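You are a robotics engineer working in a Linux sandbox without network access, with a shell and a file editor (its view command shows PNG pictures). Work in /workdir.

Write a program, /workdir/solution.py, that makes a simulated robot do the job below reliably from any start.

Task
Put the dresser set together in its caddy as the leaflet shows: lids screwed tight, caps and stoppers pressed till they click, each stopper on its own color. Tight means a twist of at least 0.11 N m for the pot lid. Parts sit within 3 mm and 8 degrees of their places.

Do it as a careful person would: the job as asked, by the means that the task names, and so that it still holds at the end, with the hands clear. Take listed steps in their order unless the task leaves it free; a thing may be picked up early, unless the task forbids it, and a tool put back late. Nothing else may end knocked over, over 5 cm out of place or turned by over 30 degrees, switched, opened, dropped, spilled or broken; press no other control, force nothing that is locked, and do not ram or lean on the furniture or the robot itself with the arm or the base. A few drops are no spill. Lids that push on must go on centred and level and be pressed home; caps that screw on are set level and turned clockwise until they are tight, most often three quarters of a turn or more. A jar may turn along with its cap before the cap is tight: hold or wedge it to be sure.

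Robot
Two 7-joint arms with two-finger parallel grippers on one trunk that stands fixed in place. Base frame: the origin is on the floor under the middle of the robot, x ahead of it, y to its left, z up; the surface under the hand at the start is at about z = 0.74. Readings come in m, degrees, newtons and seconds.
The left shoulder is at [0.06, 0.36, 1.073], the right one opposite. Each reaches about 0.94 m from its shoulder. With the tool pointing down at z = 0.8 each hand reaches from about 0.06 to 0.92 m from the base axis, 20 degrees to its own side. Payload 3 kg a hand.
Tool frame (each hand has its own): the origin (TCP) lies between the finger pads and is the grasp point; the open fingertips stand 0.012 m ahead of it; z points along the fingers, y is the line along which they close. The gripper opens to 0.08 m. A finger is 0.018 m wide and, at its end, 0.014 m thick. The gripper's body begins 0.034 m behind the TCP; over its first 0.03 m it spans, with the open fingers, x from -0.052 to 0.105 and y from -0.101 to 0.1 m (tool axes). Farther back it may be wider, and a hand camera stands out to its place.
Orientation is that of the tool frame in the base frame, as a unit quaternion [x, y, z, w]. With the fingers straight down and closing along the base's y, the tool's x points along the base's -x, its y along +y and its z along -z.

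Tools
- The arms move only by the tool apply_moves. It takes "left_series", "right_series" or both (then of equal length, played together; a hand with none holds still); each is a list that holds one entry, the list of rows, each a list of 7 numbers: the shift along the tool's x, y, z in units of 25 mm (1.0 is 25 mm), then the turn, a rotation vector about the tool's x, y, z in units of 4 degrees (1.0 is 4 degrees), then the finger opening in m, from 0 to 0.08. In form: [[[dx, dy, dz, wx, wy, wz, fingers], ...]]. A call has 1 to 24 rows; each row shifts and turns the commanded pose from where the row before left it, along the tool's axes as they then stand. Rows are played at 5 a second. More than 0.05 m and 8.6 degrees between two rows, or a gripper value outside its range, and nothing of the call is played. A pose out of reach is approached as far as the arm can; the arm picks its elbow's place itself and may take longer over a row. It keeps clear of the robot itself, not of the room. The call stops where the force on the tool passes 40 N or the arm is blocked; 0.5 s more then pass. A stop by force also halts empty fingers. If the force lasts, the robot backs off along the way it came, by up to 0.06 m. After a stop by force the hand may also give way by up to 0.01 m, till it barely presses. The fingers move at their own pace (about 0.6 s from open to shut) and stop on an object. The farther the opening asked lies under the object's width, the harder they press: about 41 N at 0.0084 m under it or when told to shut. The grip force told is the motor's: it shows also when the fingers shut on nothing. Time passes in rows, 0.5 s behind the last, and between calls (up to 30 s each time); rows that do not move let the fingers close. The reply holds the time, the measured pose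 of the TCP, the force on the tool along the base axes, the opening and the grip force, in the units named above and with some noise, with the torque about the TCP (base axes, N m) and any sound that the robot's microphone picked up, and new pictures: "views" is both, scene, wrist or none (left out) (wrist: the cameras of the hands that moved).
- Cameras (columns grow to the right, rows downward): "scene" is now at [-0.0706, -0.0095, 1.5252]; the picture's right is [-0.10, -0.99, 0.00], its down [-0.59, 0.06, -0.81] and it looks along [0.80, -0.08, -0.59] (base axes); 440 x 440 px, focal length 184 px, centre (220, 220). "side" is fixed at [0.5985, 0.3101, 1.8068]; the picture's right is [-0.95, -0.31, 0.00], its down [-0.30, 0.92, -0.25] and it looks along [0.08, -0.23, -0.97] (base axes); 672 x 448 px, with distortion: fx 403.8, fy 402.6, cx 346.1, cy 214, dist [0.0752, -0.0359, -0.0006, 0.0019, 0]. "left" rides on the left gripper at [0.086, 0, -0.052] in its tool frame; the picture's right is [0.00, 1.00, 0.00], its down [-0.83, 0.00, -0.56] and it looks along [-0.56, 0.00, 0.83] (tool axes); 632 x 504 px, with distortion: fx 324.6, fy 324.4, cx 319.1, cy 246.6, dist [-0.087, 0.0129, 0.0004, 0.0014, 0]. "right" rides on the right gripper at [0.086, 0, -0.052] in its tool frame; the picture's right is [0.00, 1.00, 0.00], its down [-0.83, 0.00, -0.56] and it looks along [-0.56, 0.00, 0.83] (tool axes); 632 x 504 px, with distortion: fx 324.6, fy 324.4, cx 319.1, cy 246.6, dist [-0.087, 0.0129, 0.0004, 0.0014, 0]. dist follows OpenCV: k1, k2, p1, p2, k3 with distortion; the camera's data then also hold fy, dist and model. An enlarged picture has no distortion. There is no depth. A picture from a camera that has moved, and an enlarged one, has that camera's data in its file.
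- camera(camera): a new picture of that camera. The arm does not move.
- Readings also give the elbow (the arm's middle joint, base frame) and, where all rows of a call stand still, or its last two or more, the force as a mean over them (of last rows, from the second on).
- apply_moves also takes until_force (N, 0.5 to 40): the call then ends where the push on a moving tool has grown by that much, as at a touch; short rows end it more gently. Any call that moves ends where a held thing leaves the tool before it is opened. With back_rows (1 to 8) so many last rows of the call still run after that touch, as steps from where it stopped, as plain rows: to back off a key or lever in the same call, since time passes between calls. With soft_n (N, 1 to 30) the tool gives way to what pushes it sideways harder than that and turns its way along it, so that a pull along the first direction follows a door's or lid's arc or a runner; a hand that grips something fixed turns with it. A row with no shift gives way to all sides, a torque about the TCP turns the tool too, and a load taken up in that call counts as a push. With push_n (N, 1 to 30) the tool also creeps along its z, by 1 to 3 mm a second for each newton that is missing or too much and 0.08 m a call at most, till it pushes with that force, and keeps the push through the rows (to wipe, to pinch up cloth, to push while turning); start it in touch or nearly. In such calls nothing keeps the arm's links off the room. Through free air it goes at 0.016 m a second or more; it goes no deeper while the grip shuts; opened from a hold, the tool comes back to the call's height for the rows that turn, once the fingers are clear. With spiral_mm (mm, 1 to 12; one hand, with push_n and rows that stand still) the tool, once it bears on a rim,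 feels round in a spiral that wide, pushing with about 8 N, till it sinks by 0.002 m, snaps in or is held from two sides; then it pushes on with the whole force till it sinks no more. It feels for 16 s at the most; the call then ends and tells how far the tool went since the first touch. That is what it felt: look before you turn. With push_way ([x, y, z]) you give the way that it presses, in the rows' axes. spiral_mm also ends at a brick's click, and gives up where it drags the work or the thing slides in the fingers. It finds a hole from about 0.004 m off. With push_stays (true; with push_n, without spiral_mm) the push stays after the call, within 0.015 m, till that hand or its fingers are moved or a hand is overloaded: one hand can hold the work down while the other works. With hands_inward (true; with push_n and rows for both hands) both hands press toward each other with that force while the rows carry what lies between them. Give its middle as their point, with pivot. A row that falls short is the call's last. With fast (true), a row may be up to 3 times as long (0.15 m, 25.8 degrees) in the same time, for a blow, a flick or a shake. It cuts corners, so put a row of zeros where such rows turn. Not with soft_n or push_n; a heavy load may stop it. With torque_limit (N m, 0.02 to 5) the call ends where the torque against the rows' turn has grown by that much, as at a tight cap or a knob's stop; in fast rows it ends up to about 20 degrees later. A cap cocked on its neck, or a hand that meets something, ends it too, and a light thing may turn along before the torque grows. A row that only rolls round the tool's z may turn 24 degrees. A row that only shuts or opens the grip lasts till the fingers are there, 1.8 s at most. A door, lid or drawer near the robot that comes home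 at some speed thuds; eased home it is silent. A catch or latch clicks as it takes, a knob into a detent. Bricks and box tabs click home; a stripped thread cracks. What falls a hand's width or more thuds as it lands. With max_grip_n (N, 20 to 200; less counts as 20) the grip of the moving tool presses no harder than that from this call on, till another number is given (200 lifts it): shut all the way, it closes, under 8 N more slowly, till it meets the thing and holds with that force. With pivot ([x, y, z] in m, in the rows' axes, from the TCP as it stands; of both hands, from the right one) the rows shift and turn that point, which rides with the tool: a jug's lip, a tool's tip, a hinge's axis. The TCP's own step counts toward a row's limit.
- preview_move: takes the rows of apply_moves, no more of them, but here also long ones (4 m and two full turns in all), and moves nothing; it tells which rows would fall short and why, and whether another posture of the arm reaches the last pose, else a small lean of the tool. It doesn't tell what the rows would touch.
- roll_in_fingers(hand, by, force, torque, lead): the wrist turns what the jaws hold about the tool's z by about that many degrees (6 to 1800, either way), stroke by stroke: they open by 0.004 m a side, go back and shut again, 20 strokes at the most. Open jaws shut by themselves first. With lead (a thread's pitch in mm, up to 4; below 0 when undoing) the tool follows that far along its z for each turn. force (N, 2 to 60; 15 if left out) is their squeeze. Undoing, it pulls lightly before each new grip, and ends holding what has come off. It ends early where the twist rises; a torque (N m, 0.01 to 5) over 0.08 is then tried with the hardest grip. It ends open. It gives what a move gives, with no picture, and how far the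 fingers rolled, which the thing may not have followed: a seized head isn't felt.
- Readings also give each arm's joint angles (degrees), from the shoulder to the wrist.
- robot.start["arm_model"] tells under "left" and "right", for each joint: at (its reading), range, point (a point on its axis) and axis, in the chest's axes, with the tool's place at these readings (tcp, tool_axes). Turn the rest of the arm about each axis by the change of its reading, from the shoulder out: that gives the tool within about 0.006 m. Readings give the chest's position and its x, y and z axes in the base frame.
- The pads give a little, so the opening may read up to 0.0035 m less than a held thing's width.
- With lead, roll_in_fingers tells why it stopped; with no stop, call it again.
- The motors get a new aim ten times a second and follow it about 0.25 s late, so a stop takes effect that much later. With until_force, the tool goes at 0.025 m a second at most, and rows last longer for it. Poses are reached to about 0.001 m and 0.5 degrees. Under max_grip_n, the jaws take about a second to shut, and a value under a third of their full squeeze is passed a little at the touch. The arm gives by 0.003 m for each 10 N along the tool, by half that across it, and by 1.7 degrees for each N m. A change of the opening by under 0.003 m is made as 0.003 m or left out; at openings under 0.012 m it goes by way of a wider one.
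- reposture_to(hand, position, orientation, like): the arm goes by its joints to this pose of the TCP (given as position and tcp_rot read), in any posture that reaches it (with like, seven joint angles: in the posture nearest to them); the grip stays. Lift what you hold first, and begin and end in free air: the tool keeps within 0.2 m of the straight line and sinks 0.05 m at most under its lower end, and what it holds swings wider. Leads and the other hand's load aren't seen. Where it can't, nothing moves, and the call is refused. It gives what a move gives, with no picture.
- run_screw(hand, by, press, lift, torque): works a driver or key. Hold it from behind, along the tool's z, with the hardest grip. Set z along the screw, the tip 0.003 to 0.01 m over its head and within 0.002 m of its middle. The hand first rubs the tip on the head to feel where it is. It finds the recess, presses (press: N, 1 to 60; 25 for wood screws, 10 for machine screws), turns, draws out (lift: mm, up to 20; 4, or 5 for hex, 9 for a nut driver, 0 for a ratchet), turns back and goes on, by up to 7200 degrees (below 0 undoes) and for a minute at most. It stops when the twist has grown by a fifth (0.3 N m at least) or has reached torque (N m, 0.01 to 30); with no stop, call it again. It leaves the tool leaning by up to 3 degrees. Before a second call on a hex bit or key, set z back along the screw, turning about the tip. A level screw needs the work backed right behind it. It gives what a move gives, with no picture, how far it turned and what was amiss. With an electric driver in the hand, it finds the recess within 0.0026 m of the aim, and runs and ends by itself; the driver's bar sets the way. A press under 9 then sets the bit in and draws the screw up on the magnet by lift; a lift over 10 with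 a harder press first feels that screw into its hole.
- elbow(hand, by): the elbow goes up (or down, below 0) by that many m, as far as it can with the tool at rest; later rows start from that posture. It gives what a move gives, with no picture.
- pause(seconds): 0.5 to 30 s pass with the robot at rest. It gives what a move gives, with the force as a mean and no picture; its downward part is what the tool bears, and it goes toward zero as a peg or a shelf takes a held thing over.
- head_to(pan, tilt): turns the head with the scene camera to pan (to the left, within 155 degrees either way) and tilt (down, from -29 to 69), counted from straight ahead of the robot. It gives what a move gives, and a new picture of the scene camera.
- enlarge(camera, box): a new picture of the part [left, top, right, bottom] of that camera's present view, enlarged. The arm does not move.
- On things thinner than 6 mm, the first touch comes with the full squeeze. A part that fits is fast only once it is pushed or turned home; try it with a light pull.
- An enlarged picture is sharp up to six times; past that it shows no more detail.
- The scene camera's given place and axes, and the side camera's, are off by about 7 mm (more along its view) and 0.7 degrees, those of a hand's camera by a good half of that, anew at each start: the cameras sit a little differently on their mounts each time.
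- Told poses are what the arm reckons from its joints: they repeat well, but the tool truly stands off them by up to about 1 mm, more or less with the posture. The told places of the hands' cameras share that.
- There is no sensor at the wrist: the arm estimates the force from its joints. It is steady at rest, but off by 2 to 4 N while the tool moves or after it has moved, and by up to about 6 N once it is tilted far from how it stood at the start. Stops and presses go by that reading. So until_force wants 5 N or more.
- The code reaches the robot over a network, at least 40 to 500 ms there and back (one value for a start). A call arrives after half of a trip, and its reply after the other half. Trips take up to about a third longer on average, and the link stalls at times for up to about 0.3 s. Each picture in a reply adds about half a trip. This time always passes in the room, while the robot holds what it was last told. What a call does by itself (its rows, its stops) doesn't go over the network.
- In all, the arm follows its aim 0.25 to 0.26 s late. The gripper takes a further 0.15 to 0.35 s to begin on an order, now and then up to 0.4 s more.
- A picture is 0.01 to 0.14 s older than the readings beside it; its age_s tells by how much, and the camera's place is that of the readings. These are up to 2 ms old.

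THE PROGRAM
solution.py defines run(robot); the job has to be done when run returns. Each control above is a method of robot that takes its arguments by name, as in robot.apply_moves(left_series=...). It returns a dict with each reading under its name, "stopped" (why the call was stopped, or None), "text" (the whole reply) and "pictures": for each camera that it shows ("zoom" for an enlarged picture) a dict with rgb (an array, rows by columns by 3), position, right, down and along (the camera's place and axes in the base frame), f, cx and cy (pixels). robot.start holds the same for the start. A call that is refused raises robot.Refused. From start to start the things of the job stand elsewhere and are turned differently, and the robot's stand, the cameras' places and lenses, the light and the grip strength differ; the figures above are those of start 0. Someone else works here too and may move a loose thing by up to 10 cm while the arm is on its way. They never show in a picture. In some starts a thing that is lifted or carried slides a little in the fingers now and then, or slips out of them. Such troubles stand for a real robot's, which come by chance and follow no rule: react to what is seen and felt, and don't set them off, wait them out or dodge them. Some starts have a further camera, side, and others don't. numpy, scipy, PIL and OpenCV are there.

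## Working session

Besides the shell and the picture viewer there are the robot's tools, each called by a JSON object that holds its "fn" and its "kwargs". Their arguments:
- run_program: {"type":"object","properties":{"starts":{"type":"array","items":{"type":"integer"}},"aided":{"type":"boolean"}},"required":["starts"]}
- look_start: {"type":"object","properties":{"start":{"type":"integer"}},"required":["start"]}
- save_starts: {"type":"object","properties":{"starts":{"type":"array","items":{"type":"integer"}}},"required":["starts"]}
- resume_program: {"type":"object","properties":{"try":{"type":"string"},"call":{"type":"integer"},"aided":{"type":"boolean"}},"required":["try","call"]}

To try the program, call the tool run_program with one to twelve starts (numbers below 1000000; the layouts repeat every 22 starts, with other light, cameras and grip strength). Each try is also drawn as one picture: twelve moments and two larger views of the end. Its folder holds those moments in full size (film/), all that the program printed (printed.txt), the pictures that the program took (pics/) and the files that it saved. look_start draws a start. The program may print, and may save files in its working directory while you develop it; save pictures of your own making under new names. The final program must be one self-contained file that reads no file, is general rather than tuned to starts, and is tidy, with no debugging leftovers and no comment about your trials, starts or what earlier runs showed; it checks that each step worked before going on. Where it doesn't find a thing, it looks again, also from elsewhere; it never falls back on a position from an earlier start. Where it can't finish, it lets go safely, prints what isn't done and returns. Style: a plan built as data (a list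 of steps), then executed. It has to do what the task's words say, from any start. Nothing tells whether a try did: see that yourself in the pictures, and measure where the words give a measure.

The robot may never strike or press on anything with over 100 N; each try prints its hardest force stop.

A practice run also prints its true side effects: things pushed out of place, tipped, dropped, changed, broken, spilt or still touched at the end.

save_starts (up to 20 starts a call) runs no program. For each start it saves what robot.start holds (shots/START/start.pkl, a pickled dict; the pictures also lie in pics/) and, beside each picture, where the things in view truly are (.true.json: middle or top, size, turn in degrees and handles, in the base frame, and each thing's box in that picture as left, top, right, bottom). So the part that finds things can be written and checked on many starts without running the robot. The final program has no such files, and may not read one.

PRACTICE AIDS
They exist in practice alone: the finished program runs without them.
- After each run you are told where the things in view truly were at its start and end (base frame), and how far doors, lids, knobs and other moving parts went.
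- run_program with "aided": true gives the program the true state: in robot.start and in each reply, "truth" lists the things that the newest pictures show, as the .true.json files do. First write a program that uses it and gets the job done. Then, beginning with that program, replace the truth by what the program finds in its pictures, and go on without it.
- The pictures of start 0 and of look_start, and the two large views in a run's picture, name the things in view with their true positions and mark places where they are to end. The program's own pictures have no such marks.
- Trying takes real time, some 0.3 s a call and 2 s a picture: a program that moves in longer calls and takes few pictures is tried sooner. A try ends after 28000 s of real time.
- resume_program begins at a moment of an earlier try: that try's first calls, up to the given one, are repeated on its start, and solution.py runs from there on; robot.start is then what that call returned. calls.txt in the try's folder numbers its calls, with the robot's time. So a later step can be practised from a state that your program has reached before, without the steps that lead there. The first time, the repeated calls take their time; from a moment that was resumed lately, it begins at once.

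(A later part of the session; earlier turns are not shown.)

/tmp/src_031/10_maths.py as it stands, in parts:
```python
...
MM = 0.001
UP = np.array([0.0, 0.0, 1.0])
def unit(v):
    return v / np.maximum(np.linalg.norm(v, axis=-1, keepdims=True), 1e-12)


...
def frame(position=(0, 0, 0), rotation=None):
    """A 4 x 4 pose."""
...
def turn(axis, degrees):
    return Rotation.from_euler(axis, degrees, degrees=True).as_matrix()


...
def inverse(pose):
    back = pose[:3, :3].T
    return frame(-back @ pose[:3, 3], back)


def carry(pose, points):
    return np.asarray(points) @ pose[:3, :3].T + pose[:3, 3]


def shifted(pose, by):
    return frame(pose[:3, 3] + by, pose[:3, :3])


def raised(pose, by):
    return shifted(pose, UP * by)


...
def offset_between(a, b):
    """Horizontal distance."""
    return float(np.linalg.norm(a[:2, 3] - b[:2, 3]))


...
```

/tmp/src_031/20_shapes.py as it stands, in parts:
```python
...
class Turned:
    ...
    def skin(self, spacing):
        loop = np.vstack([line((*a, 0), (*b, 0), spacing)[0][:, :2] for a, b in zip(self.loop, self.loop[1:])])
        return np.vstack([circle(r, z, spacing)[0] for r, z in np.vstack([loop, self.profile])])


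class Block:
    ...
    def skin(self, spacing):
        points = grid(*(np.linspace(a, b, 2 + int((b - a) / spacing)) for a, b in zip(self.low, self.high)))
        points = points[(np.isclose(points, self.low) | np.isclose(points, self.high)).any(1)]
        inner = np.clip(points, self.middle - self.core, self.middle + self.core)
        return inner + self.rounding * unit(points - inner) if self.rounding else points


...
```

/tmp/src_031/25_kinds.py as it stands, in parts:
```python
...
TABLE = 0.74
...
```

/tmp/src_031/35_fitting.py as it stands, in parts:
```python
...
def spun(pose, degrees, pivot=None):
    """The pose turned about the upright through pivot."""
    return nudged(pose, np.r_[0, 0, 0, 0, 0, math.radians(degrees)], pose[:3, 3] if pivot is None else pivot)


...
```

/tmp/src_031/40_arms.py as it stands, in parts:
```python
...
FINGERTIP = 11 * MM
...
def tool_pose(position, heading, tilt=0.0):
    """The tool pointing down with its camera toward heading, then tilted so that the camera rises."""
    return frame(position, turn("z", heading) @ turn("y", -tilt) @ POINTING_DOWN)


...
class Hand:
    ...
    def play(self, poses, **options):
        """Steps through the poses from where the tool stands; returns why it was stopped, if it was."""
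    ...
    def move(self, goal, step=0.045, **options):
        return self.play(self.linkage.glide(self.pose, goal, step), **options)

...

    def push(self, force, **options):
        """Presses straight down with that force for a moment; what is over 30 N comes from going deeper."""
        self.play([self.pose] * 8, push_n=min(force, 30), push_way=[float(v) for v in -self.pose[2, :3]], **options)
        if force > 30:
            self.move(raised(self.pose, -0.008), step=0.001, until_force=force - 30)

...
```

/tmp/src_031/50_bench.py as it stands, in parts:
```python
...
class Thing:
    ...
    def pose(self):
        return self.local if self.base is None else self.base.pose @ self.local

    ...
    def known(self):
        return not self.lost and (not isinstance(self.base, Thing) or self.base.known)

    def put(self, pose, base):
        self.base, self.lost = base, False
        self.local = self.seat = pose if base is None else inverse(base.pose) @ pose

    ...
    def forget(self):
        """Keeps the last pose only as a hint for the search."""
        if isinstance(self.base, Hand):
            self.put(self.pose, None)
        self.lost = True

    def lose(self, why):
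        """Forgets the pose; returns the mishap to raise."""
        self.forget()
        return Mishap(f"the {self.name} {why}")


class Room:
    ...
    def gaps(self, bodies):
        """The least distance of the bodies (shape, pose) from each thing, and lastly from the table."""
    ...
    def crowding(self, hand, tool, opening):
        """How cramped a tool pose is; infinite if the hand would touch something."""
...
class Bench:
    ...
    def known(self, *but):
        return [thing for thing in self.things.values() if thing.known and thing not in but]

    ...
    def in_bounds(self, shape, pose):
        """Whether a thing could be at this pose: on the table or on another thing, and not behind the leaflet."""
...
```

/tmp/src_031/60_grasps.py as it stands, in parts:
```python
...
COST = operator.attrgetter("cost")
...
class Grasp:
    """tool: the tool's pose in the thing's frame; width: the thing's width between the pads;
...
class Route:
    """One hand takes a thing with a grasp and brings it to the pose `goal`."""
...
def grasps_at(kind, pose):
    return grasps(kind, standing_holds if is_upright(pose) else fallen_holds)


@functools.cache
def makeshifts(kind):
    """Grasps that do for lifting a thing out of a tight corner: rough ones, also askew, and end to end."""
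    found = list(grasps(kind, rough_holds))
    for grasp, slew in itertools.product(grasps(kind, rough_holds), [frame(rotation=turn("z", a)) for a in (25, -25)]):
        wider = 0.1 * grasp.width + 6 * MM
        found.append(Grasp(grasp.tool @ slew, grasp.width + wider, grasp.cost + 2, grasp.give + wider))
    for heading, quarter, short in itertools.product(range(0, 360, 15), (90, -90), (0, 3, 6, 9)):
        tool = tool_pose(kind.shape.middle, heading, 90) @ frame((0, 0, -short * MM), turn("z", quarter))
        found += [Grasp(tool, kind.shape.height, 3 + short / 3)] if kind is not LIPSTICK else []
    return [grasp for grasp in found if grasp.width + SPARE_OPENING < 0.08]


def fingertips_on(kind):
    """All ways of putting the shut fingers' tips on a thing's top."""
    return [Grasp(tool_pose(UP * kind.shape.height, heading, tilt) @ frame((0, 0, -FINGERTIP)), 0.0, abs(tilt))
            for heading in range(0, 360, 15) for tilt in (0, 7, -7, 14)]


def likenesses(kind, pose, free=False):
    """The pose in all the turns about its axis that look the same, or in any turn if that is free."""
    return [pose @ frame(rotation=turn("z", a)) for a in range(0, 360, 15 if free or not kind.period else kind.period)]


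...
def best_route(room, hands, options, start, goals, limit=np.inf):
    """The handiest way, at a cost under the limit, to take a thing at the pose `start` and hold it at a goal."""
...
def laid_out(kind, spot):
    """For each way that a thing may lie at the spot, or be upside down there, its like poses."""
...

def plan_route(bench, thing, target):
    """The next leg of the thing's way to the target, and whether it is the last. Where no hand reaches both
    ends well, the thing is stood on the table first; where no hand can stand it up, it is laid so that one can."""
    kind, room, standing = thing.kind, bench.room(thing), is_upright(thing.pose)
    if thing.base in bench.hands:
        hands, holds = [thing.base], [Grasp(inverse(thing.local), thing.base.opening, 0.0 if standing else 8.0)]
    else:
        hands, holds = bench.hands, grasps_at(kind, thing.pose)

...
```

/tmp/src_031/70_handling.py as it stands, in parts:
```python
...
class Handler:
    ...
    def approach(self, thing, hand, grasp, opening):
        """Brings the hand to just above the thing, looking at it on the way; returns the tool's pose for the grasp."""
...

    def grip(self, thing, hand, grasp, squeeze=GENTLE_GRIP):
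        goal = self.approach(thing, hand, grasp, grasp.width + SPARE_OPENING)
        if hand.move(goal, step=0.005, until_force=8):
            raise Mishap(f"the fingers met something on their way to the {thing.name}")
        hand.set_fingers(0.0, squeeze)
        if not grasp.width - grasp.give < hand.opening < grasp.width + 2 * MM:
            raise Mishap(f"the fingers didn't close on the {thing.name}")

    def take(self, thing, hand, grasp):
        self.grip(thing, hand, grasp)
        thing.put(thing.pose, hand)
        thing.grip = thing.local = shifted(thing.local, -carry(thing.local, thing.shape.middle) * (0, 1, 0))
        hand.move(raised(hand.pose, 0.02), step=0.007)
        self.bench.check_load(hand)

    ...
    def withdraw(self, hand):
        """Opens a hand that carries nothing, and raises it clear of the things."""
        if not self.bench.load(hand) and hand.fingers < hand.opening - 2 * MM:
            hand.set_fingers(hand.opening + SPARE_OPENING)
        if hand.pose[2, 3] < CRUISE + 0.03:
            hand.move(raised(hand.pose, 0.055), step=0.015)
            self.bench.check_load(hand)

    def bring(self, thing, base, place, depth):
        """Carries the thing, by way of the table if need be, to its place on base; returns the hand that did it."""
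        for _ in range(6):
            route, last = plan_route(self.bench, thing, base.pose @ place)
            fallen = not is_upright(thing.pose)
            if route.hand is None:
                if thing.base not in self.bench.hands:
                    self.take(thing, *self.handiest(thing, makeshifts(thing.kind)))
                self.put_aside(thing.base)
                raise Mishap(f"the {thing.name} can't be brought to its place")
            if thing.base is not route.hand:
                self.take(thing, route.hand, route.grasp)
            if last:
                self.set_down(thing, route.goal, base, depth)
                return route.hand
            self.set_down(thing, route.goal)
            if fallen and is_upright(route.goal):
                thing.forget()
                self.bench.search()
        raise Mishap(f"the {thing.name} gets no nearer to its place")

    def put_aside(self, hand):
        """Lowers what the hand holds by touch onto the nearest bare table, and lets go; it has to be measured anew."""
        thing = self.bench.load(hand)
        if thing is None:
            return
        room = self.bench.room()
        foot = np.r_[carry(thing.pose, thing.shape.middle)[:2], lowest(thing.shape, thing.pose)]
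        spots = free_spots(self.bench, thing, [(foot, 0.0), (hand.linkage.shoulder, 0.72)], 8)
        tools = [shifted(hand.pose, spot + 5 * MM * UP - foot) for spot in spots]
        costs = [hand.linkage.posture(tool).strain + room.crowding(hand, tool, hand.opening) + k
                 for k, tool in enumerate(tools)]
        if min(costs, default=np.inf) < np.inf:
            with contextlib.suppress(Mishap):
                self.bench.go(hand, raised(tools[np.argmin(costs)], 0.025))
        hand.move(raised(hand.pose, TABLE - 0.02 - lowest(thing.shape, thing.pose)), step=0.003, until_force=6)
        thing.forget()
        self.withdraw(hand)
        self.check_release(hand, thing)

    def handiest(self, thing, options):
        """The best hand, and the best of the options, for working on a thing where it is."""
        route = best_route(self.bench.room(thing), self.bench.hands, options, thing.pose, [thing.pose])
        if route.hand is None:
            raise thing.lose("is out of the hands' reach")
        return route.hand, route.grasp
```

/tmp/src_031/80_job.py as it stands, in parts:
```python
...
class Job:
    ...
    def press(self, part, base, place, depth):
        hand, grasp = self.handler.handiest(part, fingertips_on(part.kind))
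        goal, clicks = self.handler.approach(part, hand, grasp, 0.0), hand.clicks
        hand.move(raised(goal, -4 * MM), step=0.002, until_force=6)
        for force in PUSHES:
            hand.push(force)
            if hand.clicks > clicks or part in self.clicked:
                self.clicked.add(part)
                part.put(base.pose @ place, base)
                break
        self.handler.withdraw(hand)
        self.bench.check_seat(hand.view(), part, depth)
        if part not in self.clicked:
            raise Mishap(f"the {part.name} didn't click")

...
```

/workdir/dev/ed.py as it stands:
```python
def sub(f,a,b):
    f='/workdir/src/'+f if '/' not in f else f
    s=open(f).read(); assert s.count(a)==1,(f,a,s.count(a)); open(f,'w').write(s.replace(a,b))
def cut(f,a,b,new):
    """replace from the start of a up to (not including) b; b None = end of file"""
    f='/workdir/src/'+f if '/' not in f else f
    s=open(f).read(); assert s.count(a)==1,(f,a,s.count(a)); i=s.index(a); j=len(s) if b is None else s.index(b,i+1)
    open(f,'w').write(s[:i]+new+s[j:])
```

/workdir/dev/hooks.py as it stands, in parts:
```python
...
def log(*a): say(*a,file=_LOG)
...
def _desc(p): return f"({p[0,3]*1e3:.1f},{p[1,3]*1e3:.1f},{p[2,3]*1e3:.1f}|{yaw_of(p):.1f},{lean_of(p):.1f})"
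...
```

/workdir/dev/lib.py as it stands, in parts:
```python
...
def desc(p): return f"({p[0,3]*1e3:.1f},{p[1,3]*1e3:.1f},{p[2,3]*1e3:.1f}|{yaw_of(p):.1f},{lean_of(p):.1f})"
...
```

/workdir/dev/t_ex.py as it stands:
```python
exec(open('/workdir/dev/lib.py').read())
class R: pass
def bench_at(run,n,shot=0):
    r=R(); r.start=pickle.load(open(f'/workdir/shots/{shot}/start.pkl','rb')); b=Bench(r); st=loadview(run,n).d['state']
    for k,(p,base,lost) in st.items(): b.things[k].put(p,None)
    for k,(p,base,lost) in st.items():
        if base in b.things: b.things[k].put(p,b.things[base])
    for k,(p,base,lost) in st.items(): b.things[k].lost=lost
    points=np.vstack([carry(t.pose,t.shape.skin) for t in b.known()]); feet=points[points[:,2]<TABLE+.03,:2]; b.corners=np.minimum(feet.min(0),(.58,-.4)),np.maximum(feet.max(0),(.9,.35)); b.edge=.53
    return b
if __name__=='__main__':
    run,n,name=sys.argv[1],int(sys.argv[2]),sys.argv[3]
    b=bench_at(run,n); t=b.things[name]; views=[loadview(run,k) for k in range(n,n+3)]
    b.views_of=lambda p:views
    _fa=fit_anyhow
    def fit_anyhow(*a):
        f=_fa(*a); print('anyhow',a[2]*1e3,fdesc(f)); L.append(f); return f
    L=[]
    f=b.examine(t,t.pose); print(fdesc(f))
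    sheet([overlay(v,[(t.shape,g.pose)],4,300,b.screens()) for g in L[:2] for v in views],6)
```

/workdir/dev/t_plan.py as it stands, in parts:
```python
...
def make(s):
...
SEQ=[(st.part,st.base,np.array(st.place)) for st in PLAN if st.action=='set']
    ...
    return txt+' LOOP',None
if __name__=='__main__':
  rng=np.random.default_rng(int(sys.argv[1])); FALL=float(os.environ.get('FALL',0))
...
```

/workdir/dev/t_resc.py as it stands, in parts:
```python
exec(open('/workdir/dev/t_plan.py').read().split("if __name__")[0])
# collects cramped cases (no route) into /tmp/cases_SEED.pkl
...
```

View /workdir/view/a.png

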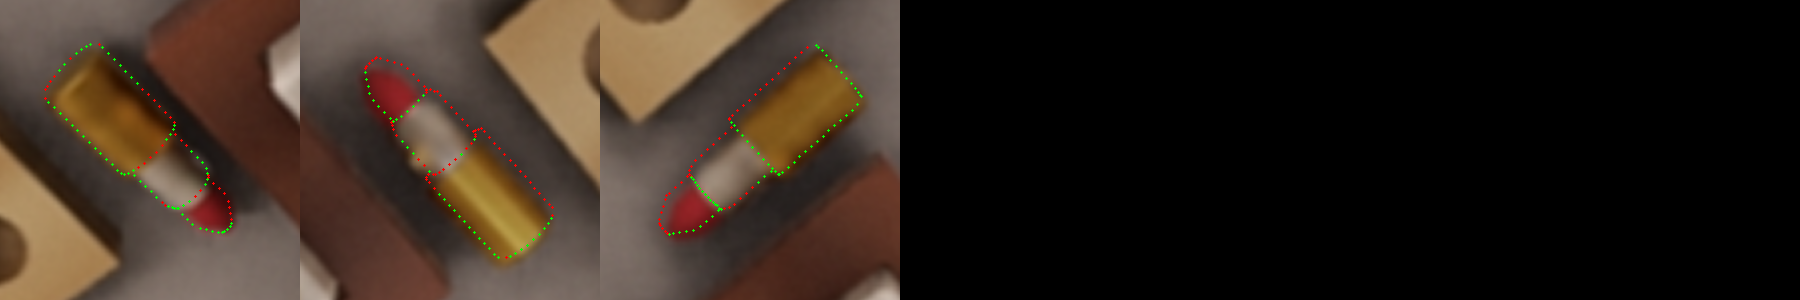

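```bash
cd /workdir; cat > /tmp/e.py <<'E'
exec(open('/workdir/dev/ed.py').read())
sub('60_grasps.py','''def plan_route(bench, thing, target):''','''def plan_drag(bench, thing):
    """How shut fingertips on its back can draw a thing along the table to where a hand can take it.
    A round thing that lies is drawn lengthwise, since it would roll."""
    kind, start, room = thing.kind, thing.pose, bench.room(thing)
    top = np.r_[carry(start, kind.shape.core)[:2], carry(start, kind.shape.solids[0].skin(2 * MM))[:, 2].max()]
    touches = [replace(touch, tool=inverse(start) @ frame(top) @ touch.tool) for touch in fingertips_at(0.0)]
    lengthwise, rolls = unit(start[:3, 2] * [1, 1, 0]), not kind.period and abs(start[2, 2]) < 0.5
    ways = [lengthwise, -lengthwise] if rolls else [turn("z", heading)[0] for heading in range(0, 360, 20)]
    tightest = min(room.gaps([(kind.shape, start)])[:-1].min(), 0) - MM
    for distance in np.arange(0.01, 0.13, 0.01):
        ways = [way for way in ways if bench.in_bounds(kind.shape, shifted(start, way * (distance + 0.02)))
                and room.gaps([(kind.shape, shifted(start, way * distance))])[:-1].min() > tightest]
        for goal in (shifted(start, way * distance) for way in ways):
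            if best_route(room, bench.hands, grasps_at(kind, goal), goal, [goal], 14).hand:
                route = best_route(room, bench.hands, touches, start, [goal])
                if route.hand:
                    return route
    return Route()


def plan_route(bench, thing, target):''')
cut('60_grasps.py','def fingertips_on(kind):','def likenesses','''def fingertips_at(height):
    """All ways of putting the shut fingers' tips on a point at this height over the origin."""
    return [Grasp(tool_pose(UP * height, heading, tilt) @ frame((0, 0, -FINGERTIP)), 0.0, abs(tilt))
            for heading in range(0, 360, 15) for tilt in (0, 7, -7, 14)]


''')
sub('80_job.py','fingertips_on(part.kind)','fingertips_at(part.shape.height)')
E
python /tmp/e.py
cat > dev/t_falls.py <<'E'
src=open('/workdir/dev/t_plan.py').read().split("if __name__")[0]; exec(src)
rng=np.random.default_rng(int(sys.argv[1])); import collections; C=collections.Counter()
for s in map(int,sys.argv[1:]):
    b=make(s)
    for n,base,pl in SEQ:
        t=b.things[n]
        if t.local is None: continue
        tg=b.things[base].pose@frame(pl*MM); home=t.pose.copy(); hb=t.base
        for rep in range(2):
            for k in range(200):
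                p=home[:3,3]+rng.random()*(tg[:3,3]-home[:3,3])+rng.normal(0,.035,3); p[2]=TABLE
                L=list(laid_out(t.kind,p)); P=L[0 if rng.random()<.1 else rng.integers(1,len(L))][0]; P=spun(P,rng.random()*30,p)
                under=[u for u in (b.caddy,b.board) if u.shape.solids[0].distance(carry(inverse(u.pose),p+.01*UP))<-.005]
                if under: P=raised(P,under[0].shape.solids[0].high[2]+.0005)
                if b.room(t).gaps([(t.shape,P)])[:-1].min()>0 : break
            t.put(P,None); room=b.room(t); t1=time.time()
            if best_route(room,b.hands,grasps_at(t.kind,P),P,[P]).hand: res='grasp'
            else:
                m=best_route(room,b.hands,makeshifts(t.kind),P,[P]); t1=time.time(); d=plan_drag(b,t)
                res=('makeshift' if m.hand else 'none')+('+drag' if d.hand else '')
                print(s,n,desc(P),under[0].name if under else 'table',res,f"m{m.cost:.0f}",f"drag {offset_between(d.goal,P)*1e3:.0f} cost {d.cost:.0f}" if d.hand else '',f'{time.time()-t1:.1f}s',flush=True)
            C[res,under[0].name if under else 'table']+=1
        t.put(tg,b.things[base])
print(sorted(C.items()))
E
(python dev/t_falls.py 0 2 4 6 8 10 12 > /tmp/f1.txt &  python dev/t_falls.py 1 3 5 14 16 18 20 > /tmp/f2.txt; wait); cat /tmp/f1.txt /tmp/f2.txt
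```

```text
0 blue bottle (953.5,132.4,760.7|-137.8,90.0) table none minf  0.1s
0 pink bottle (817.5,82.2,782.5|41.0,90.0) caddy makeshift+drag m6 drag 120 cost 12 3.2s
0 green stopper (770.9,-120.9,774.0|173.3,90.0) caddy none minf  0.4s
0 blue stopper (830.8,14.0,774.0|118.8,90.0) caddy none minf  0.2s
0 blue stopper (733.9,30.0,774.0|-99.9,90.0) caddy makeshift+drag m8 drag 40 cost 0 1.9s
0 pink stopper (854.1,-91.1,750.5|125.9,90.0) table makeshift m35  0.1s
0 left cap (726.2,-24.4,773.6|-45.4,90.0) caddy none minf  0.3s
0 right cap (681.9,20.8,773.6|-86.6,90.0) caddy makeshift m7  1.2s
2 pink bottle (847.0,110.3,759.0|18.7,90.0) table makeshift m13  1.4s
2 pink bottle (908.9,54.4,759.0|-144.0,90.0) table none minf  0.3s
2 blue stopper (694.3,-48.2,774.0|37.9,90.0) caddy makeshift m7  1.0s
2 blue stopper (667.6,-194.7,750.5|-155.8,90.0) table makeshift m9  0.6s
2 pink stopper (704.1,-71.3,803.2|-158.4,180.0) caddy makeshift+drag m8 drag 10 cost 9 10.2s
2 left lipstick (666.6,-184.7,749.1|-18.7,90.0) table makeshift+drag m16 drag 50 cost 0 0.5s
2 right cap (754.0,-38.9,773.6|-116.3,90.0) caddy none minf  0.4s
4 left lid (907.4,-235.1,761.3|107.9,90.0) table makeshift m13  0.1s
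4 green bottle (852.7,109.7,754.0|73.2,90.0) table makeshift m18  1.0s
4 green bottle (661.0,-153.0,765.0|-27.7,90.0) table makeshift+drag m8 drag 30 cost 0 3.1s
4 green stopper (618.8,-289.8,767.0|-36.0,90.0) board makeshift m17  0.3s
4 blue stopper (749.3,-66.1,774.0|-9.5,90.0) caddy none minf  0.9s
4 blue stopper (727.0,-50.8,774.0|-109.0,90.0) caddy makeshift+drag m28 drag 70 cost 24 1.5s
4 pink stopper (811.7,-8.3,774.0|131.6,90.0) caddy none minf  0.0s
4 pink stopper (696.5,-278.4,750.5|72.9,90.0) table makeshift+drag m9 drag 20 cost 0 0.5s
4 right lipstick (659.2,-184.8,749.1|-47.9,90.0) table makeshift+drag m9 drag 50 cost 0 1.0s
6 green stopper (697.1,-244.3,750.5|119.5,90.0) table makeshift+drag m7 drag 90 cost 0 2.0s
6 pink stopper (693.9,-246.6,750.5|-13.7,90.0) table makeshift+drag m7 drag 20 cost 0 0.1s
6 left lipstick (635.9,-50.7,749.1|-72.5,90.0) table makeshift m15  3.7s
6 left cap (711.6,-13.0,773.6|152.4,90.0) caddy none minf  0.5s
8 pink bottle (840.7,159.7,759.0|1.6,90.0) table makeshift+drag m8 drag 40 cost 17 0.1s
8 left lipstick (740.9,-200.8,749.1|175.1,90.0) table none minf  0.2s
10 left lid (855.4,-101.0,757.0|-156.7,180.0) table makeshift+drag m16 drag 80 cost 20 11.6s
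10 left lid (910.1,-119.8,761.3|-78.6,90.0) table none minf  0.1s
10 green bottle (761.6,-78.0,777.5|-26.3,90.0) caddy makeshift+drag m5 drag 20 cost 0 3.1s
10 pink stopper (773.3,-193.0,750.5|-141.1,90.0) table makeshift+drag m4 drag 10 cost 0 0.0s
10 left lipstick (682.3,-24.2,772.6|59.7,90.0) caddy makeshift+drag m8 drag 90 cost 0 2.4s
12 green bottle (948.0,42.3,765.0|-141.8,90.0) table none minf  0.5s
12 green bottle (948.1,52.7,765.0|-167.9,90.0) table none minf  0.5s
12 blue bottle (919.9,288.8,760.7|94.9,90.0) table makeshift m10  0.2s
12 left cap (731.8,-46.2,773.6|125.0,90.0) caddy makeshift m12  1.0s
12 right cap (702.2,-219.6,750.1|11.2,90.0) table none minf  0.3s
12 right cap (796.1,-223.4,750.1|163.8,90.0) table makeshift+drag m6 drag 80 cost 0 0.3s
[(('grasp', 'board'), 22), (('grasp', 'caddy'), 46), (('grasp', 'table'), 87), (('makeshift', 'board'), 1), (('makeshift', 'caddy'), 3), (('makeshift', 'table'), 7), (('makeshift+drag', 'caddy'), 6), (('makeshift+drag', 'table'), 10), (('none', 'caddy'), 7), (('none', 'table'), 7)]
1 green bottle (858.2,-87.4,777.5|-155.7,90.0) caddy makeshift+drag m14 drag 60 cost 19 0.7s
1 green stopper (837.0,-216.3,750.5|-140.7,90.0) table makeshift m5  0.4s
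1 green stopper (777.2,-212.5,750.5|-169.2,90.0) table makeshift m6  0.4s
1 blue stopper (813.4,-154.5,774.0|-41.1,90.0) caddy makeshift m7  0.3s
1 blue stopper (726.1,-192.1,750.5|-26.2,90.0) table makeshift+drag m12 drag 60 cost 0 0.8s
1 left lipstick (785.4,-16.7,772.6|-87.2,90.0) caddy none minf  0.9s
3 blue stopper (765.8,-93.6,774.0|21.4,90.0) caddy none minf  0.1s
3 left lipstick (756.9,-75.5,772.6|100.9,90.0) caddy makeshift m9  1.8s
3 left lipstick (812.0,31.7,772.6|-115.9,90.0) caddy none minf  1.0s
3 right lipstick (760.3,-275.9,749.1|56.6,90.0) table makeshift+drag m8 drag 20 cost 1 0.3s
5 right lid (771.6,-27.6,784.8|173.7,90.0) caddy makeshift+drag m3 drag 30 cost 0 0.2s
5 right lid (689.1,-86.1,761.3|-74.3,90.0) table makeshift+drag m3 drag 50 cost 0 1.2s
5 pink bottle (766.5,188.9,759.0|-0.2,90.0) table makeshift+drag m3 drag 20 cost 0 0.8s
5 green stopper (701.2,-156.1,750.5|86.1,90.0) table makeshift+drag m6 drag 40 cost 0 1.5s
5 green stopper (740.9,-36.4,774.0|21.4,90.0) caddy makeshift m11  0.6s
5 blue stopper (713.4,-45.9,774.0|54.8,90.0) caddy makeshift m7  0.7s
5 blue stopper (789.0,-9.1,774.0|131.6,90.0) caddy makeshift m25  0.1s
5 pink stopper (723.7,0.8,774.0|-65.9,90.0) caddy makeshift m7  2.5s
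5 pink stopper (678.9,-199.5,750.5|21.6,90.0) table makeshift+drag m11 drag 20 cost 0 0.1s
5 right cap (702.0,-136.3,750.1|124.4,90.0) table makeshift+drag m7 drag 40 cost 0 0.9s
14 green stopper (664.2,-197.4,750.5|-5.3,90.0) table makeshift+drag m7 drag 60 cost 1 0.6s
14 pink stopper (769.5,6.1,774.0|47.0,90.0) caddy makeshift m53  0.0s
14 left lipstick (784.1,-137.7,749.1|-116.9,90.0) table none+drag minf drag 30 cost 3 0.4s
14 left cap (743.3,-34.1,773.6|-149.2,90.0) caddy none minf  0.5s
14 right cap (780.0,37.0,773.6|-75.9,90.0) caddy none minf  0.4s
16 green bottle (934.8,209.9,765.0|117.8,90.0) table makeshift m14  1.9s
16 green bottle (896.4,-78.5,765.0|121.7,90.0) table none minf  0.4s
16 blue bottle (867.8,293.1,760.7|-86.9,90.0) table makeshift m4  0.1s
16 pink bottle (885.6,107.8,759.0|118.6,90.0) table none+drag minf drag 50 cost 21 0.7s
16 green stopper (761.3,-146.2,750.5|154.3,90.0) table makeshift+drag m10 drag 70 cost 0 0.7s
16 green stopper (727.3,-197.3,750.5|-109.8,90.0) table makeshift+drag m8 drag 50 cost 1 0.6s
16 left cap (723.1,-27.7,773.6|36.0,90.0) caddy makeshift m51  0.5s
18 green stopper (687.0,-243.6,767.0|-60.5,90.0) board makeshift+drag m7 drag 20 cost 0 0.8s
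18 green stopper (789.7,-218.8,750.5|125.3,90.0) table makeshift+drag m9 drag 100 cost 3 0.8s
18 blue stopper (684.0,-203.8,750.5|75.8,90.0) table makeshift+drag m8 drag 20 cost 7 0.3s
18 blue stopper (793.3,7.8,774.0|-165.5,90.0) caddy makeshift+drag m27 drag 70 cost 4 0.9s
18 pink stopper (746.9,-11.4,774.0|152.2,90.0) caddy makeshift m15  0.4s
18 left lipstick (755.7,-99.1,772.6|-178.8,90.0) caddy none minf  0.6s
18 right cap (753.0,-72.0,773.6|-67.3,90.0) caddy none minf  2.4s
20 right lid (805.2,-186.1,761.3|14.7,90.0) table makeshift m4  0.2s
20 blue stopper (759.7,-50.6,774.0|-73.1,90.0) caddy makeshift+drag m12 drag 80 cost 10 2.0s
20 pink stopper (717.1,-209.1,750.5|24.1,90.0) table makeshift+drag m6 drag 20 cost 0 0.1s
20 left cap (767.6,-167.2,750.1|-23.8,90.0) table makeshift m9  0.5s
[(('grasp', 'board'), 18), (('grasp', 'caddy'), 44), (('grasp', 'table'), 91), (('makeshift', 'caddy'), 9), (('makeshift', 'table'), 6), (('makeshift+drag', 'board'), 1), (('makeshift+drag', 'caddy'), 4), (('makeshift+drag', 'table'), 13), (('none', 'caddy'), 7), (('none', 'table'), 1), (('none+drag', 'table'), 2)]
```

```bash
cd /workdir; cat > dev/t_drag.py <<'E'
exec(open('/workdir/dev/t_ex.py').read().split("if __name__")[0])
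b=bench_at('031_start62',113); t=b.things['right lipstick']
P=frame((.7049,-.2085,.7491),turn('z',13)@turn('y',90)); t.put(P,None); room=b.room(t); names=[x.name for x in b.known(t)]+['table']
for d in np.arange(-.12,.13,.02):
    G=shifted(P,d*P[:3,2]); g=room.gaps([(t.shape,G)])
    print(f"{d:.2f}",b.in_bounds(t.shape,G),names[g[:-1].argmin()],f"{g[:-1].min()*1e3:.1f}",best_route(room,b.hands,grasps_at(t.kind,G),G,[G]).cost)
r=plan_drag(b,t); print(r.cost,r.hand and desc(r.goal))
E
python dev/t_drag.py
```

```text
-0.12 True board 14.1 13.420680517713153
-0.10 True board 12.4 12.716586207049192
-0.08 True board 10.3 16.24371742109252
-0.06 True board 10.6 inf
-0.04 True board 11.8 inf
-0.02 True caddy 11.1 inf
0.00 True caddy 9.9 inf
0.02 True caddy 8.8 inf
0.04 True caddy 7.8 inf
0.06 True caddy 6.5 inf
0.08 True caddy 5.5 inf
0.10 True caddy 4.5 inf
0.12 True caddy 3.2 inf
0.7468844410397169 (617.2,-228.7,749.1|13.0,90.0)
```

```bash
cd /workdir; cat > /tmp/e.py <<'E'
exec(open('/workdir/dev/ed.py').read())
cut('60_grasps.py','''    tightest = min(room.gaps([(kind.shape, start)])''','def plan_route','''    tightest, best = min(room.gaps([(kind.shape, start)])[:-1].min(), 0) - MM, Route()
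    for distance in np.arange(0.01, 0.16, 0.01):
        ways = [way for way in ways if bench.in_bounds(kind.shape, shifted(start, way * (distance + 0.02)))
                and room.gaps([(kind.shape, shifted(start, way * distance))])[:-1].min() > tightest]
        for goal in (shifted(start, way * distance) for way in ways):
            toll = distance / 0.02
            toll += best_route(room, bench.hands, grasps_at(kind, goal), goal, [goal], best.cost - toll).cost
            drag = best_route(room, bench.hands, touches, start, [goal], best.cost - toll) if toll < np.inf else best
            best = min(best, replace(drag, cost=toll + drag.cost), key=COST)
    return best


''')
E
python /tmp/e.py
sed -i 's/t1=time.time(); d=plan_drag(b,t)/t1=time.time(); d=plan_drag(b,t) if not m.hand else Route()/; s/^                print(s,n,desc/                if not m.hand: print(s,n,desc/' dev/t_falls.py
(python dev/t_falls.py 0 2 4 6 8 10 12 7 9 11 > /tmp/f1.txt &  python dev/t_falls.py 1 3 5 14 16 18 20 13 15 17 > /tmp/f2.txt; wait); cat /tmp/f1.txt /tmp/f2.txt
```

```text
0 blue bottle (953.5,132.4,760.7|-137.8,90.0) table none minf  0.1s
0 green stopper (770.9,-120.9,774.0|173.3,90.0) caddy none+drag minf drag 20 cost 28 0.8s
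0 blue stopper (830.8,14.0,774.0|118.8,90.0) caddy none minf  0.3s
0 left cap (726.2,-24.4,773.6|-45.4,90.0) caddy none minf  0.5s
2 pink bottle (908.9,54.4,759.0|-144.0,90.0) table none minf  1.6s
2 right cap (754.0,-38.9,773.6|-116.3,90.0) caddy none minf  0.5s
4 blue stopper (749.3,-66.1,774.0|-9.5,90.0) caddy none minf  1.6s
4 pink stopper (811.7,-8.3,774.0|131.6,90.0) caddy none minf  0.3s
6 left cap (711.6,-13.0,773.6|152.4,90.0) caddy none minf  0.6s
8 left lipstick (740.9,-200.8,749.1|175.1,90.0) table none+drag minf drag 100 cost 31 0.4s
10 left lid (910.1,-119.8,761.3|-78.6,90.0) table none minf  0.1s
12 green bottle (948.0,42.3,765.0|-141.8,90.0) table none minf  0.9s
12 green bottle (948.1,52.7,765.0|-167.9,90.0) table none minf  2.4s
12 right cap (702.2,-219.6,750.1|11.2,90.0) table none minf  0.3s
9 green bottle (920.9,208.8,754.0|168.2,90.0) table none minf  0.5s
9 green bottle (956.3,102.1,765.0|-129.4,90.0) table none minf  0.4s
9 blue bottle (926.8,209.2,760.7|-139.7,90.0) table none minf  0.3s
11 green stopper (775.7,-169.6,774.0|68.0,90.0) caddy none minf  0.3s
11 blue stopper (811.5,10.8,774.0|-142.0,90.0) caddy none+drag minf drag 100 cost 29 1.2s
11 right lipstick (680.2,-108.1,749.1|105.5,90.0) table none+drag minf drag 120 cost 18 4.2s
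[(('grasp', 'board'), 36), (('grasp', 'caddy'), 58), (('grasp', 'table'), 123), (('makeshift', 'board'), 2), (('makeshift', 'caddy'), 14), (('makeshift', 'table'), 27), (('none', 'caddy'), 7), (('none', 'table'), 9), (('none+drag', 'caddy'), 2), (('none+drag', 'table'), 2)]
1 left lipstick (785.4,-16.7,772.6|-87.2,90.0) caddy none minf  1.7s
3 blue stopper (765.8,-93.6,774.0|21.4,90.0) caddy none minf  0.4s
3 left lipstick (812.0,31.7,772.6|-115.9,90.0) caddy none minf  1.2s
14 left lipstick (784.1,-137.7,749.1|-116.9,90.0) table none+drag minf drag 80 cost 17 1.3s
14 left cap (743.3,-34.1,773.6|-149.2,90.0) caddy none minf  0.6s
14 right cap (780.0,37.0,773.6|-75.9,90.0) caddy none minf  0.5s
16 green bottle (896.4,-78.5,765.0|121.7,90.0) table none minf  1.1s
16 pink bottle (885.6,107.8,759.0|118.6,90.0) table none+drag minf drag 70 cost 35 4.8s
18 left lipstick (755.7,-99.1,772.6|-178.8,90.0) caddy none minf  0.8s
18 right cap (753.0,-72.0,773.6|-67.3,90.0) caddy none minf  3.7s
13 green stopper (645.9,-209.3,750.5|27.0,90.0) table none minf  0.7s
13 left lipstick (799.1,-96.5,772.6|107.1,90.0) caddy none minf  1.4s
13 right lipstick (759.6,-187.6,749.1|179.1,90.0) table none+drag minf drag 90 cost 17 0.9s
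13 left cap (795.9,23.0,773.6|-84.4,90.0) caddy none minf  0.8s
15 left lid (872.4,-39.4,761.3|-88.3,90.0) table none minf  0.1s
15 left lipstick (741.0,-10.8,772.6|54.6,90.0) caddy none minf  1.5s
15 right lipstick (706.5,-131.5,749.1|-7.6,90.0) table none+drag minf drag 80 cost 16 1.2s
15 left cap (759.5,6.9,773.6|-97.7,90.0) caddy none+drag minf drag 100 cost 34 3.9s
[(('grasp', 'board'), 27), (('grasp', 'caddy'), 59), (('grasp', 'table'), 130), (('makeshift', 'board'), 2), (('makeshift', 'caddy'), 20), (('makeshift', 'table'), 24), (('none', 'caddy'), 10), (('none', 'table'), 3), (('none+drag', 'caddy'), 1), (('none+drag', 'table'), 4)]
```

```bash
cd /workdir; sed -i 's/for tilt in (0, 7, -7, 14)\]/for tilt in (0, 7, -7, 14, -14, 26, 35, 44)]/' src/60_grasps.py; grep -n "for tilt in (0, 7" src/60_grasps.py
(python dev/t_falls.py 0 2 4 6 8 10 12 7 9 11 > /tmp/f1.txt &  python dev/t_falls.py 1 3 5 14 16 18 20 13 15 17 > /tmp/f2.txt; wait); cat /tmp/f1.txt /tmp/f2.txt | grep -v "^\[" | sed 's/minf//'
```

```text
95:            for heading in range(0, 360, 15) for tilt in (0, 7, -7, 14, -14, 26, 35, 44)]
0 blue bottle (953.5,132.4,760.7|-137.8,90.0) table none   0.1s
0 green stopper (770.9,-120.9,774.0|173.3,90.0) caddy none+drag  drag 20 cost 28 0.8s
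0 blue stopper (830.8,14.0,774.0|118.8,90.0) caddy none   0.3s
0 left cap (726.2,-24.4,773.6|-45.4,90.0) caddy none   0.5s
2 pink bottle (908.9,54.4,759.0|-144.0,90.0) table none+drag  drag 150 cost 79 1.5s
2 right cap (754.0,-38.9,773.6|-116.3,90.0) caddy none   0.5s
4 blue stopper (749.3,-66.1,774.0|-9.5,90.0) caddy none   1.6s
4 pink stopper (811.7,-8.3,774.0|131.6,90.0) caddy none   0.3s
6 left cap (711.6,-13.0,773.6|152.4,90.0) caddy none   0.5s
8 left lipstick (740.9,-200.8,749.1|175.1,90.0) table none+drag  drag 100 cost 31 0.4s
10 left lid (910.1,-119.8,761.3|-78.6,90.0) table none   0.1s
12 green bottle (948.0,42.3,765.0|-141.8,90.0) table none   0.8s
12 green bottle (948.1,52.7,765.0|-167.9,90.0) table none   2.2s
12 right cap (702.2,-219.6,750.1|11.2,90.0) table none   0.3s
9 green bottle (920.9,208.8,754.0|168.2,90.0) table none   0.4s
9 green bottle (956.3,102.1,765.0|-129.4,90.0) table none   0.4s
9 blue bottle (926.8,209.2,760.7|-139.7,90.0) table none   0.3s
11 green stopper (775.7,-169.6,774.0|68.0,90.0) caddy none   0.3s
11 blue stopper (811.5,10.8,774.0|-142.0,90.0) caddy none+drag  drag 100 cost 29 1.2s
11 right lipstick (680.2,-108.1,749.1|105.5,90.0) table none+drag  drag 120 cost 18 4.4s
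1 left lipstick (785.4,-16.7,772.6|-87.2,90.0) caddy none   1.6s
3 blue stopper (765.8,-93.6,774.0|21.4,90.0) caddy none   0.4s
3 left lipstick (812.0,31.7,772.6|-115.9,90.0) caddy none   1.2s
14 left lipstick (784.1,-137.7,749.1|-116.9,90.0) table none+drag  drag 80 cost 17 1.3s
14 left cap (743.3,-34.1,773.6|-149.2,90.0) caddy none   0.6s
14 right cap (780.0,37.0,773.6|-75.9,90.0) caddy none   0.5s
16 green bottle (896.4,-78.5,765.0|121.7,90.0) table none+drag  drag 150 cost 60 1.0s
16 pink bottle (885.6,107.8,759.0|118.6,90.0) table none+drag  drag 70 cost 34 4.8s
18 left lipstick (755.7,-99.1,772.6|-178.8,90.0) caddy none   0.8s
18 right cap (753.0,-72.0,773.6|-67.3,90.0) caddy none+drag  drag 90 cost 63 3.5s
13 green stopper (645.9,-209.3,750.5|27.0,90.0) table none   0.7s
13 left lipstick (799.1,-96.5,772.6|107.1,90.0) caddy none   1.4s
13 right lipstick (759.6,-187.6,749.1|179.1,90.0) table none+drag  drag 90 cost 17 0.8s
13 left cap (795.9,23.0,773.6|-84.4,90.0) caddy none   0.8s
15 left lid (872.4,-39.4,761.3|-88.3,90.0) table none   0.1s
15 left lipstick (741.0,-10.8,772.6|54.6,90.0) caddy none   1.4s
15 right lipstick (706.5,-131.5,749.1|-7.6,90.0) table none+drag  drag 80 cost 16 1.1s
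15 left cap (759.5,6.9,773.6|-97.7,90.0) caddy none+drag  drag 100 cost 34 3.9s
```

```bash
cd /workdir; cat > /tmp/e.py <<'E'
exec(open('/workdir/dev/ed.py').read())
sub('60_grasps.py','(0, 7, -7, 14, -14, 26, 35, 44)','(0, 7, -7, 14, -14)')
cut('60_grasps.py','def plan_drag','def plan_route','''def plan_drag(bench, thing):
    """How shut fingertips on its back can draw a thing to where a hand can take it.
    A round thing that lies is drawn lengthwise, since it would roll."""
    kind, start, room, best = thing.kind, thing.pose, bench.room(thing), Route()
    top = np.r_[carry(start, kind.shape.core)[:2], carry(start, kind.shape.solids[0].skin(2 * MM))[:, 2].max()]
    touches = [replace(touch, tool=inverse(start) @ frame(top) @ touch.tool) for touch in fingertips_at(0.0)]
    lengthwise, rolls = unit(start[:3, 2] * [1, 1, 0]), not kind.period and abs(start[2, 2]) < 0.5
    tightest = min(room.gaps([(kind.shape, start)])[:-1].min(), 0) - MM
    for way in (lengthwise, -lengthwise) if rolls else [turn("z", heading)[0] for heading in range(0, 360, 20)]:
        path = []
        for goal in (shifted(start, way * distance) for distance in np.arange(0.01, 0.16, 0.01)):
            if room.gaps([(kind.shape, goal)])[:-1].min() < tightest:
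                break
            if not bench.in_bounds(kind.shape, shifted(goal, way * 0.02)):
                break
            path.append(goal)
            toll = len(path) / 2 + best_route(room, bench.hands, grasps_at(kind, goal), goal, [goal], best.cost).cost
            drag = best_route(room, bench.hands, touches, start, [goal], best.cost - toll) if toll < best.cost else Route()
            if drag.hand and all(room.crowding(drag.hand, pose @ drag.grasp.tool, 0.0) < np.inf for pose in path):
                best = replace(drag, cost=toll + drag.cost)
    return best


''')
sub('60_grasps.py','''            drag = best_route(room, bench.hands, touches, start, [goal], best.cost - toll) if toll < best.cost else Route()
''','''            if toll >= best.cost:
                continue
            drag = best_route(room, bench.hands, touches, start, [goal], best.cost - toll)
''')
sub('40_arms.py','''    def push(self, force, **options):
        """Presses straight down with that force for a moment; what is over 30 N comes from going deeper."""
        self.play([self.pose] * 8, push_n=min(force, 30), push_way=[float(v) for v in -self.pose[2, :3]], **options)
''','''    def pressing(self, force):
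        """The options for a move all through which the tool presses straight down with that force."""
        return {"push_n": force, "push_way": [float(v) for v in -self.pose[2, :3]]}

    def push(self, force, **options):
        """Presses down with that force for a moment; what is over 30 N comes from going deeper."""
        self.play([self.pose] * 8, **self.pressing(min(force, 30)), **options)
''')
sub('70_handling.py','''                if thing.base not in self.bench.hands:
                    self.take(thing, *self.handiest(thing, makeshifts(thing.kind)))
                self.put_aside(thing.base)
                raise''','''                self.dislodge(thing)
                raise''')
sub('70_handling.py','''    def put_aside(self, hand):''','''    def dislodge(self, thing):
        """Gets a thing into the open by any grasp at all, or else by dragging it; it has to be measured anew."""
        bench = self.bench
        if thing.base not in bench.hands:
            route = best_route(bench.room(thing), bench.hands, makeshifts(thing.kind), thing.pose, [thing.pose])
            if route.hand is None:
                return self.drag(thing)
            self.take(thing, route.hand, route.grasp)
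        self.put_aside(thing.base)

    def drag(self, thing):
        route = plan_drag(self.bench, thing)
        if route.hand is None:
            raise thing.lose("is out of the hands' reach")
        hand, way = route.hand, route.goal[:3, 3] - thing.pose[:3, 3]
        self.touch(thing, hand, route.grasp)
        hand.move(shifted(hand.pose, way), step=0.004, **hand.pressing(6))
        thing.put(route.goal, None)
        thing.forget()
        self.withdraw(hand)

    def put_aside(self, hand):''')
sub('70_handling.py','''    def grip(self, thing''','''    def touch(self, thing, hand, grasp):
        hand.move(raised(self.approach(thing, hand, grasp, 0.0), -4 * MM), step=0.002, until_force=6)

    def grip(self, thing''')
sub('80_job.py','''        goal, clicks = self.handler.approach(part, hand, grasp, 0.0), hand.clicks
        hand.move(raised(goal, -4 * MM), step=0.002, until_force=6)
''','''        clicks = hand.clicks
        self.handler.touch(part, hand, grasp)
''')
open('/workdir/dev/hooks.py','a').write('''_pd=plan_drag
def plan_drag(bench,thing):
    r=_pd(bench,thing); log(f"  ROUTE drag {thing.name}",f"{r.hand.side} cost {r.cost:.1f} at {_desc(thing.pose@r.grasp.tool)} goal {_desc(r.goal)}" if r.hand else 'none'); return r
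''')
E
python /tmp/e.py; python dev/t_drag.py | tail -1; python dev/build.py dev/hooks.py
```

```text
18.598126605392796 (607.5,-231.0,749.1|13.0,90.0)
2065 lines
```

{"fn": "run_program", "kwargs": {"starts": [62], "aided": true}}

```text
start 62: the program ran to its end; ended at 891 s after 307 calls; force stops 0; side effects: none; picture: runs/033_start62/film.png
truly, at the start (base frame, m): dresser caddy middle [0.756, -0.042, 0.764], turned -80.0 degrees; scent bottle middle [0.869, 0.217, 0.775], turned -79.0 degrees; scent bottle middle [0.883, 0.331, 0.775], turned -86.0 degrees; scent bottle middle [0.754, 0.185, 0.775], turned -117.0 degrees; cream pot middle [0.677, 0.177, 0.76], turned -105.0 degrees; open lipstick middle [0.733, -0.253, 0.773], turned -80.0 degrees; cream pot middle [0.709, 0.282, 0.76], turned -109.0 degrees; open lipstick middle [0.741, -0.296, 0.773], turned -80.0 degrees; bottle stopper middle [0.694, -0.377, 0.765], turned -80.0 degrees; bottle stopper middle [0.677, -0.278, 0.765], turned -80.0 degrees; bottle stopper middle [0.685, -0.328, 0.765], turned -80.0 degrees; pot lid middle [0.865, -0.24, 0.748], turned -102.0 degrees; lipstick cap middle [0.748, -0.339, 0.763], turned -80.0 degrees; pot lid middle [0.828, -0.358, 0.748], turned -109.0 degrees; lipstick cap middle [0.756, -0.383, 0.763], turned -80.0 degrees; stopper board middle [0.715, -0.323, 0.748], turned -80.0 degrees
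truly, at the end (base frame, m): dresser caddy middle [0.763, -0.044, 0.764], turned -85.0 degrees; scent bottle middle [0.788, 0.043, 0.783], turned -85.0 degrees; scent bottle middle [0.797, -0.04, 0.783], turned -125.0 degrees; scent bottle middle [0.805, -0.124, 0.783], turned -85.0 degrees; cream pot middle [0.719, 0.044, 0.768], turned -85.0 degrees; open lipstick middle [0.726, -0.025, 0.777], turned -90.0 degrees; cream pot middle [0.736, -0.139, 0.768], turned -85.0 degrees; open lipstick middle [0.73, -0.069, 0.777], turned -69.0 degrees; bottle stopper middle [0.788, 0.043, 0.828], turned -7.0 degrees; bottle stopper middle [0.797, -0.04, 0.828], turned 5.0 degrees; bottle stopper middle [0.805, -0.124, 0.828], turned -71.0 degrees; pot lid middle [0.736, -0.139, 0.787], turned 113.0 degrees; lipstick cap middle [0.726, -0.025, 0.795], turned -39.0 degrees; pot lid middle [0.719, 0.044, 0.787], turned 92.0 degrees; lipstick cap middle [0.73, -0.069, 0.795], turned -55.0 degrees; stopper board middle [0.715, -0.322, 0.748], turned -80.0 degrees
```

```bash
cd /workdir; ls; ls dev; ls runs | tail -20; wc -l src/*; cat dev/build.py
```

```text
dev
pics
runs
shots
solution.py
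src
start0
view
ba.py
ba2.py
ba3.py
base0.py
bias.py
brief.py
build.py
col.py
crop.py
drops.py
ed.py
fits.py
geo0.py
hooks.py
lib.py
lowered.py
m.py
mont.py
mount_left.pkl
mount_right.pkl
mounts0.pkl
screws.py
seg.sh
show.py
sum.py
t_any.py
t_cal.py
t_cap.py
t_col.py
t_det.py
t_drag.py
t_edge.py
t_ex.py
t_falls.py
t_held.py
t_hull.py
t_model.py
t_plan.py
t_pres.py
t_resc.py
t_resc2.py
t_resc3.py
t_turn.py
tab.py
unused.py
x1.py
x3.py
x4.py
x_lower.py
x_screw.py
x_survey.py
029_start35
029_start36
029_start37
029_start38
029_start39
029_start40
029_start41
029_start42
029_start43
030_start41
031_start48
031_start52
031_start53
031_start56
031_start59
031_start60
031_start62
031_start65
032_start56
033_start62
   18 src/00_head.py
   90 src/10_maths.py
  157 src/20_shapes.py
   63 src/25_kinds.py
  141 src/30_vision.py
  292 src/35_fitting.py
  202 src/40_arms.py
  434 src/50_bench.py
  220 src/60_grasps.py
  186 src/70_handling.py
  131 src/80_job.py
 1934 total
import glob,sys
parts=[open(f).read().strip('\n') for f in sorted(glob.glob('/workdir/src/*.py'))]
text='\n\n\n'.join(parts)+'\n'
for f in sys.argv[1:]: text+='\n'+open(f).read()
open('/workdir/solution.py','w').write(text); compile(text,'s','exec'); print(len(text.split('\n')),'lines')
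```

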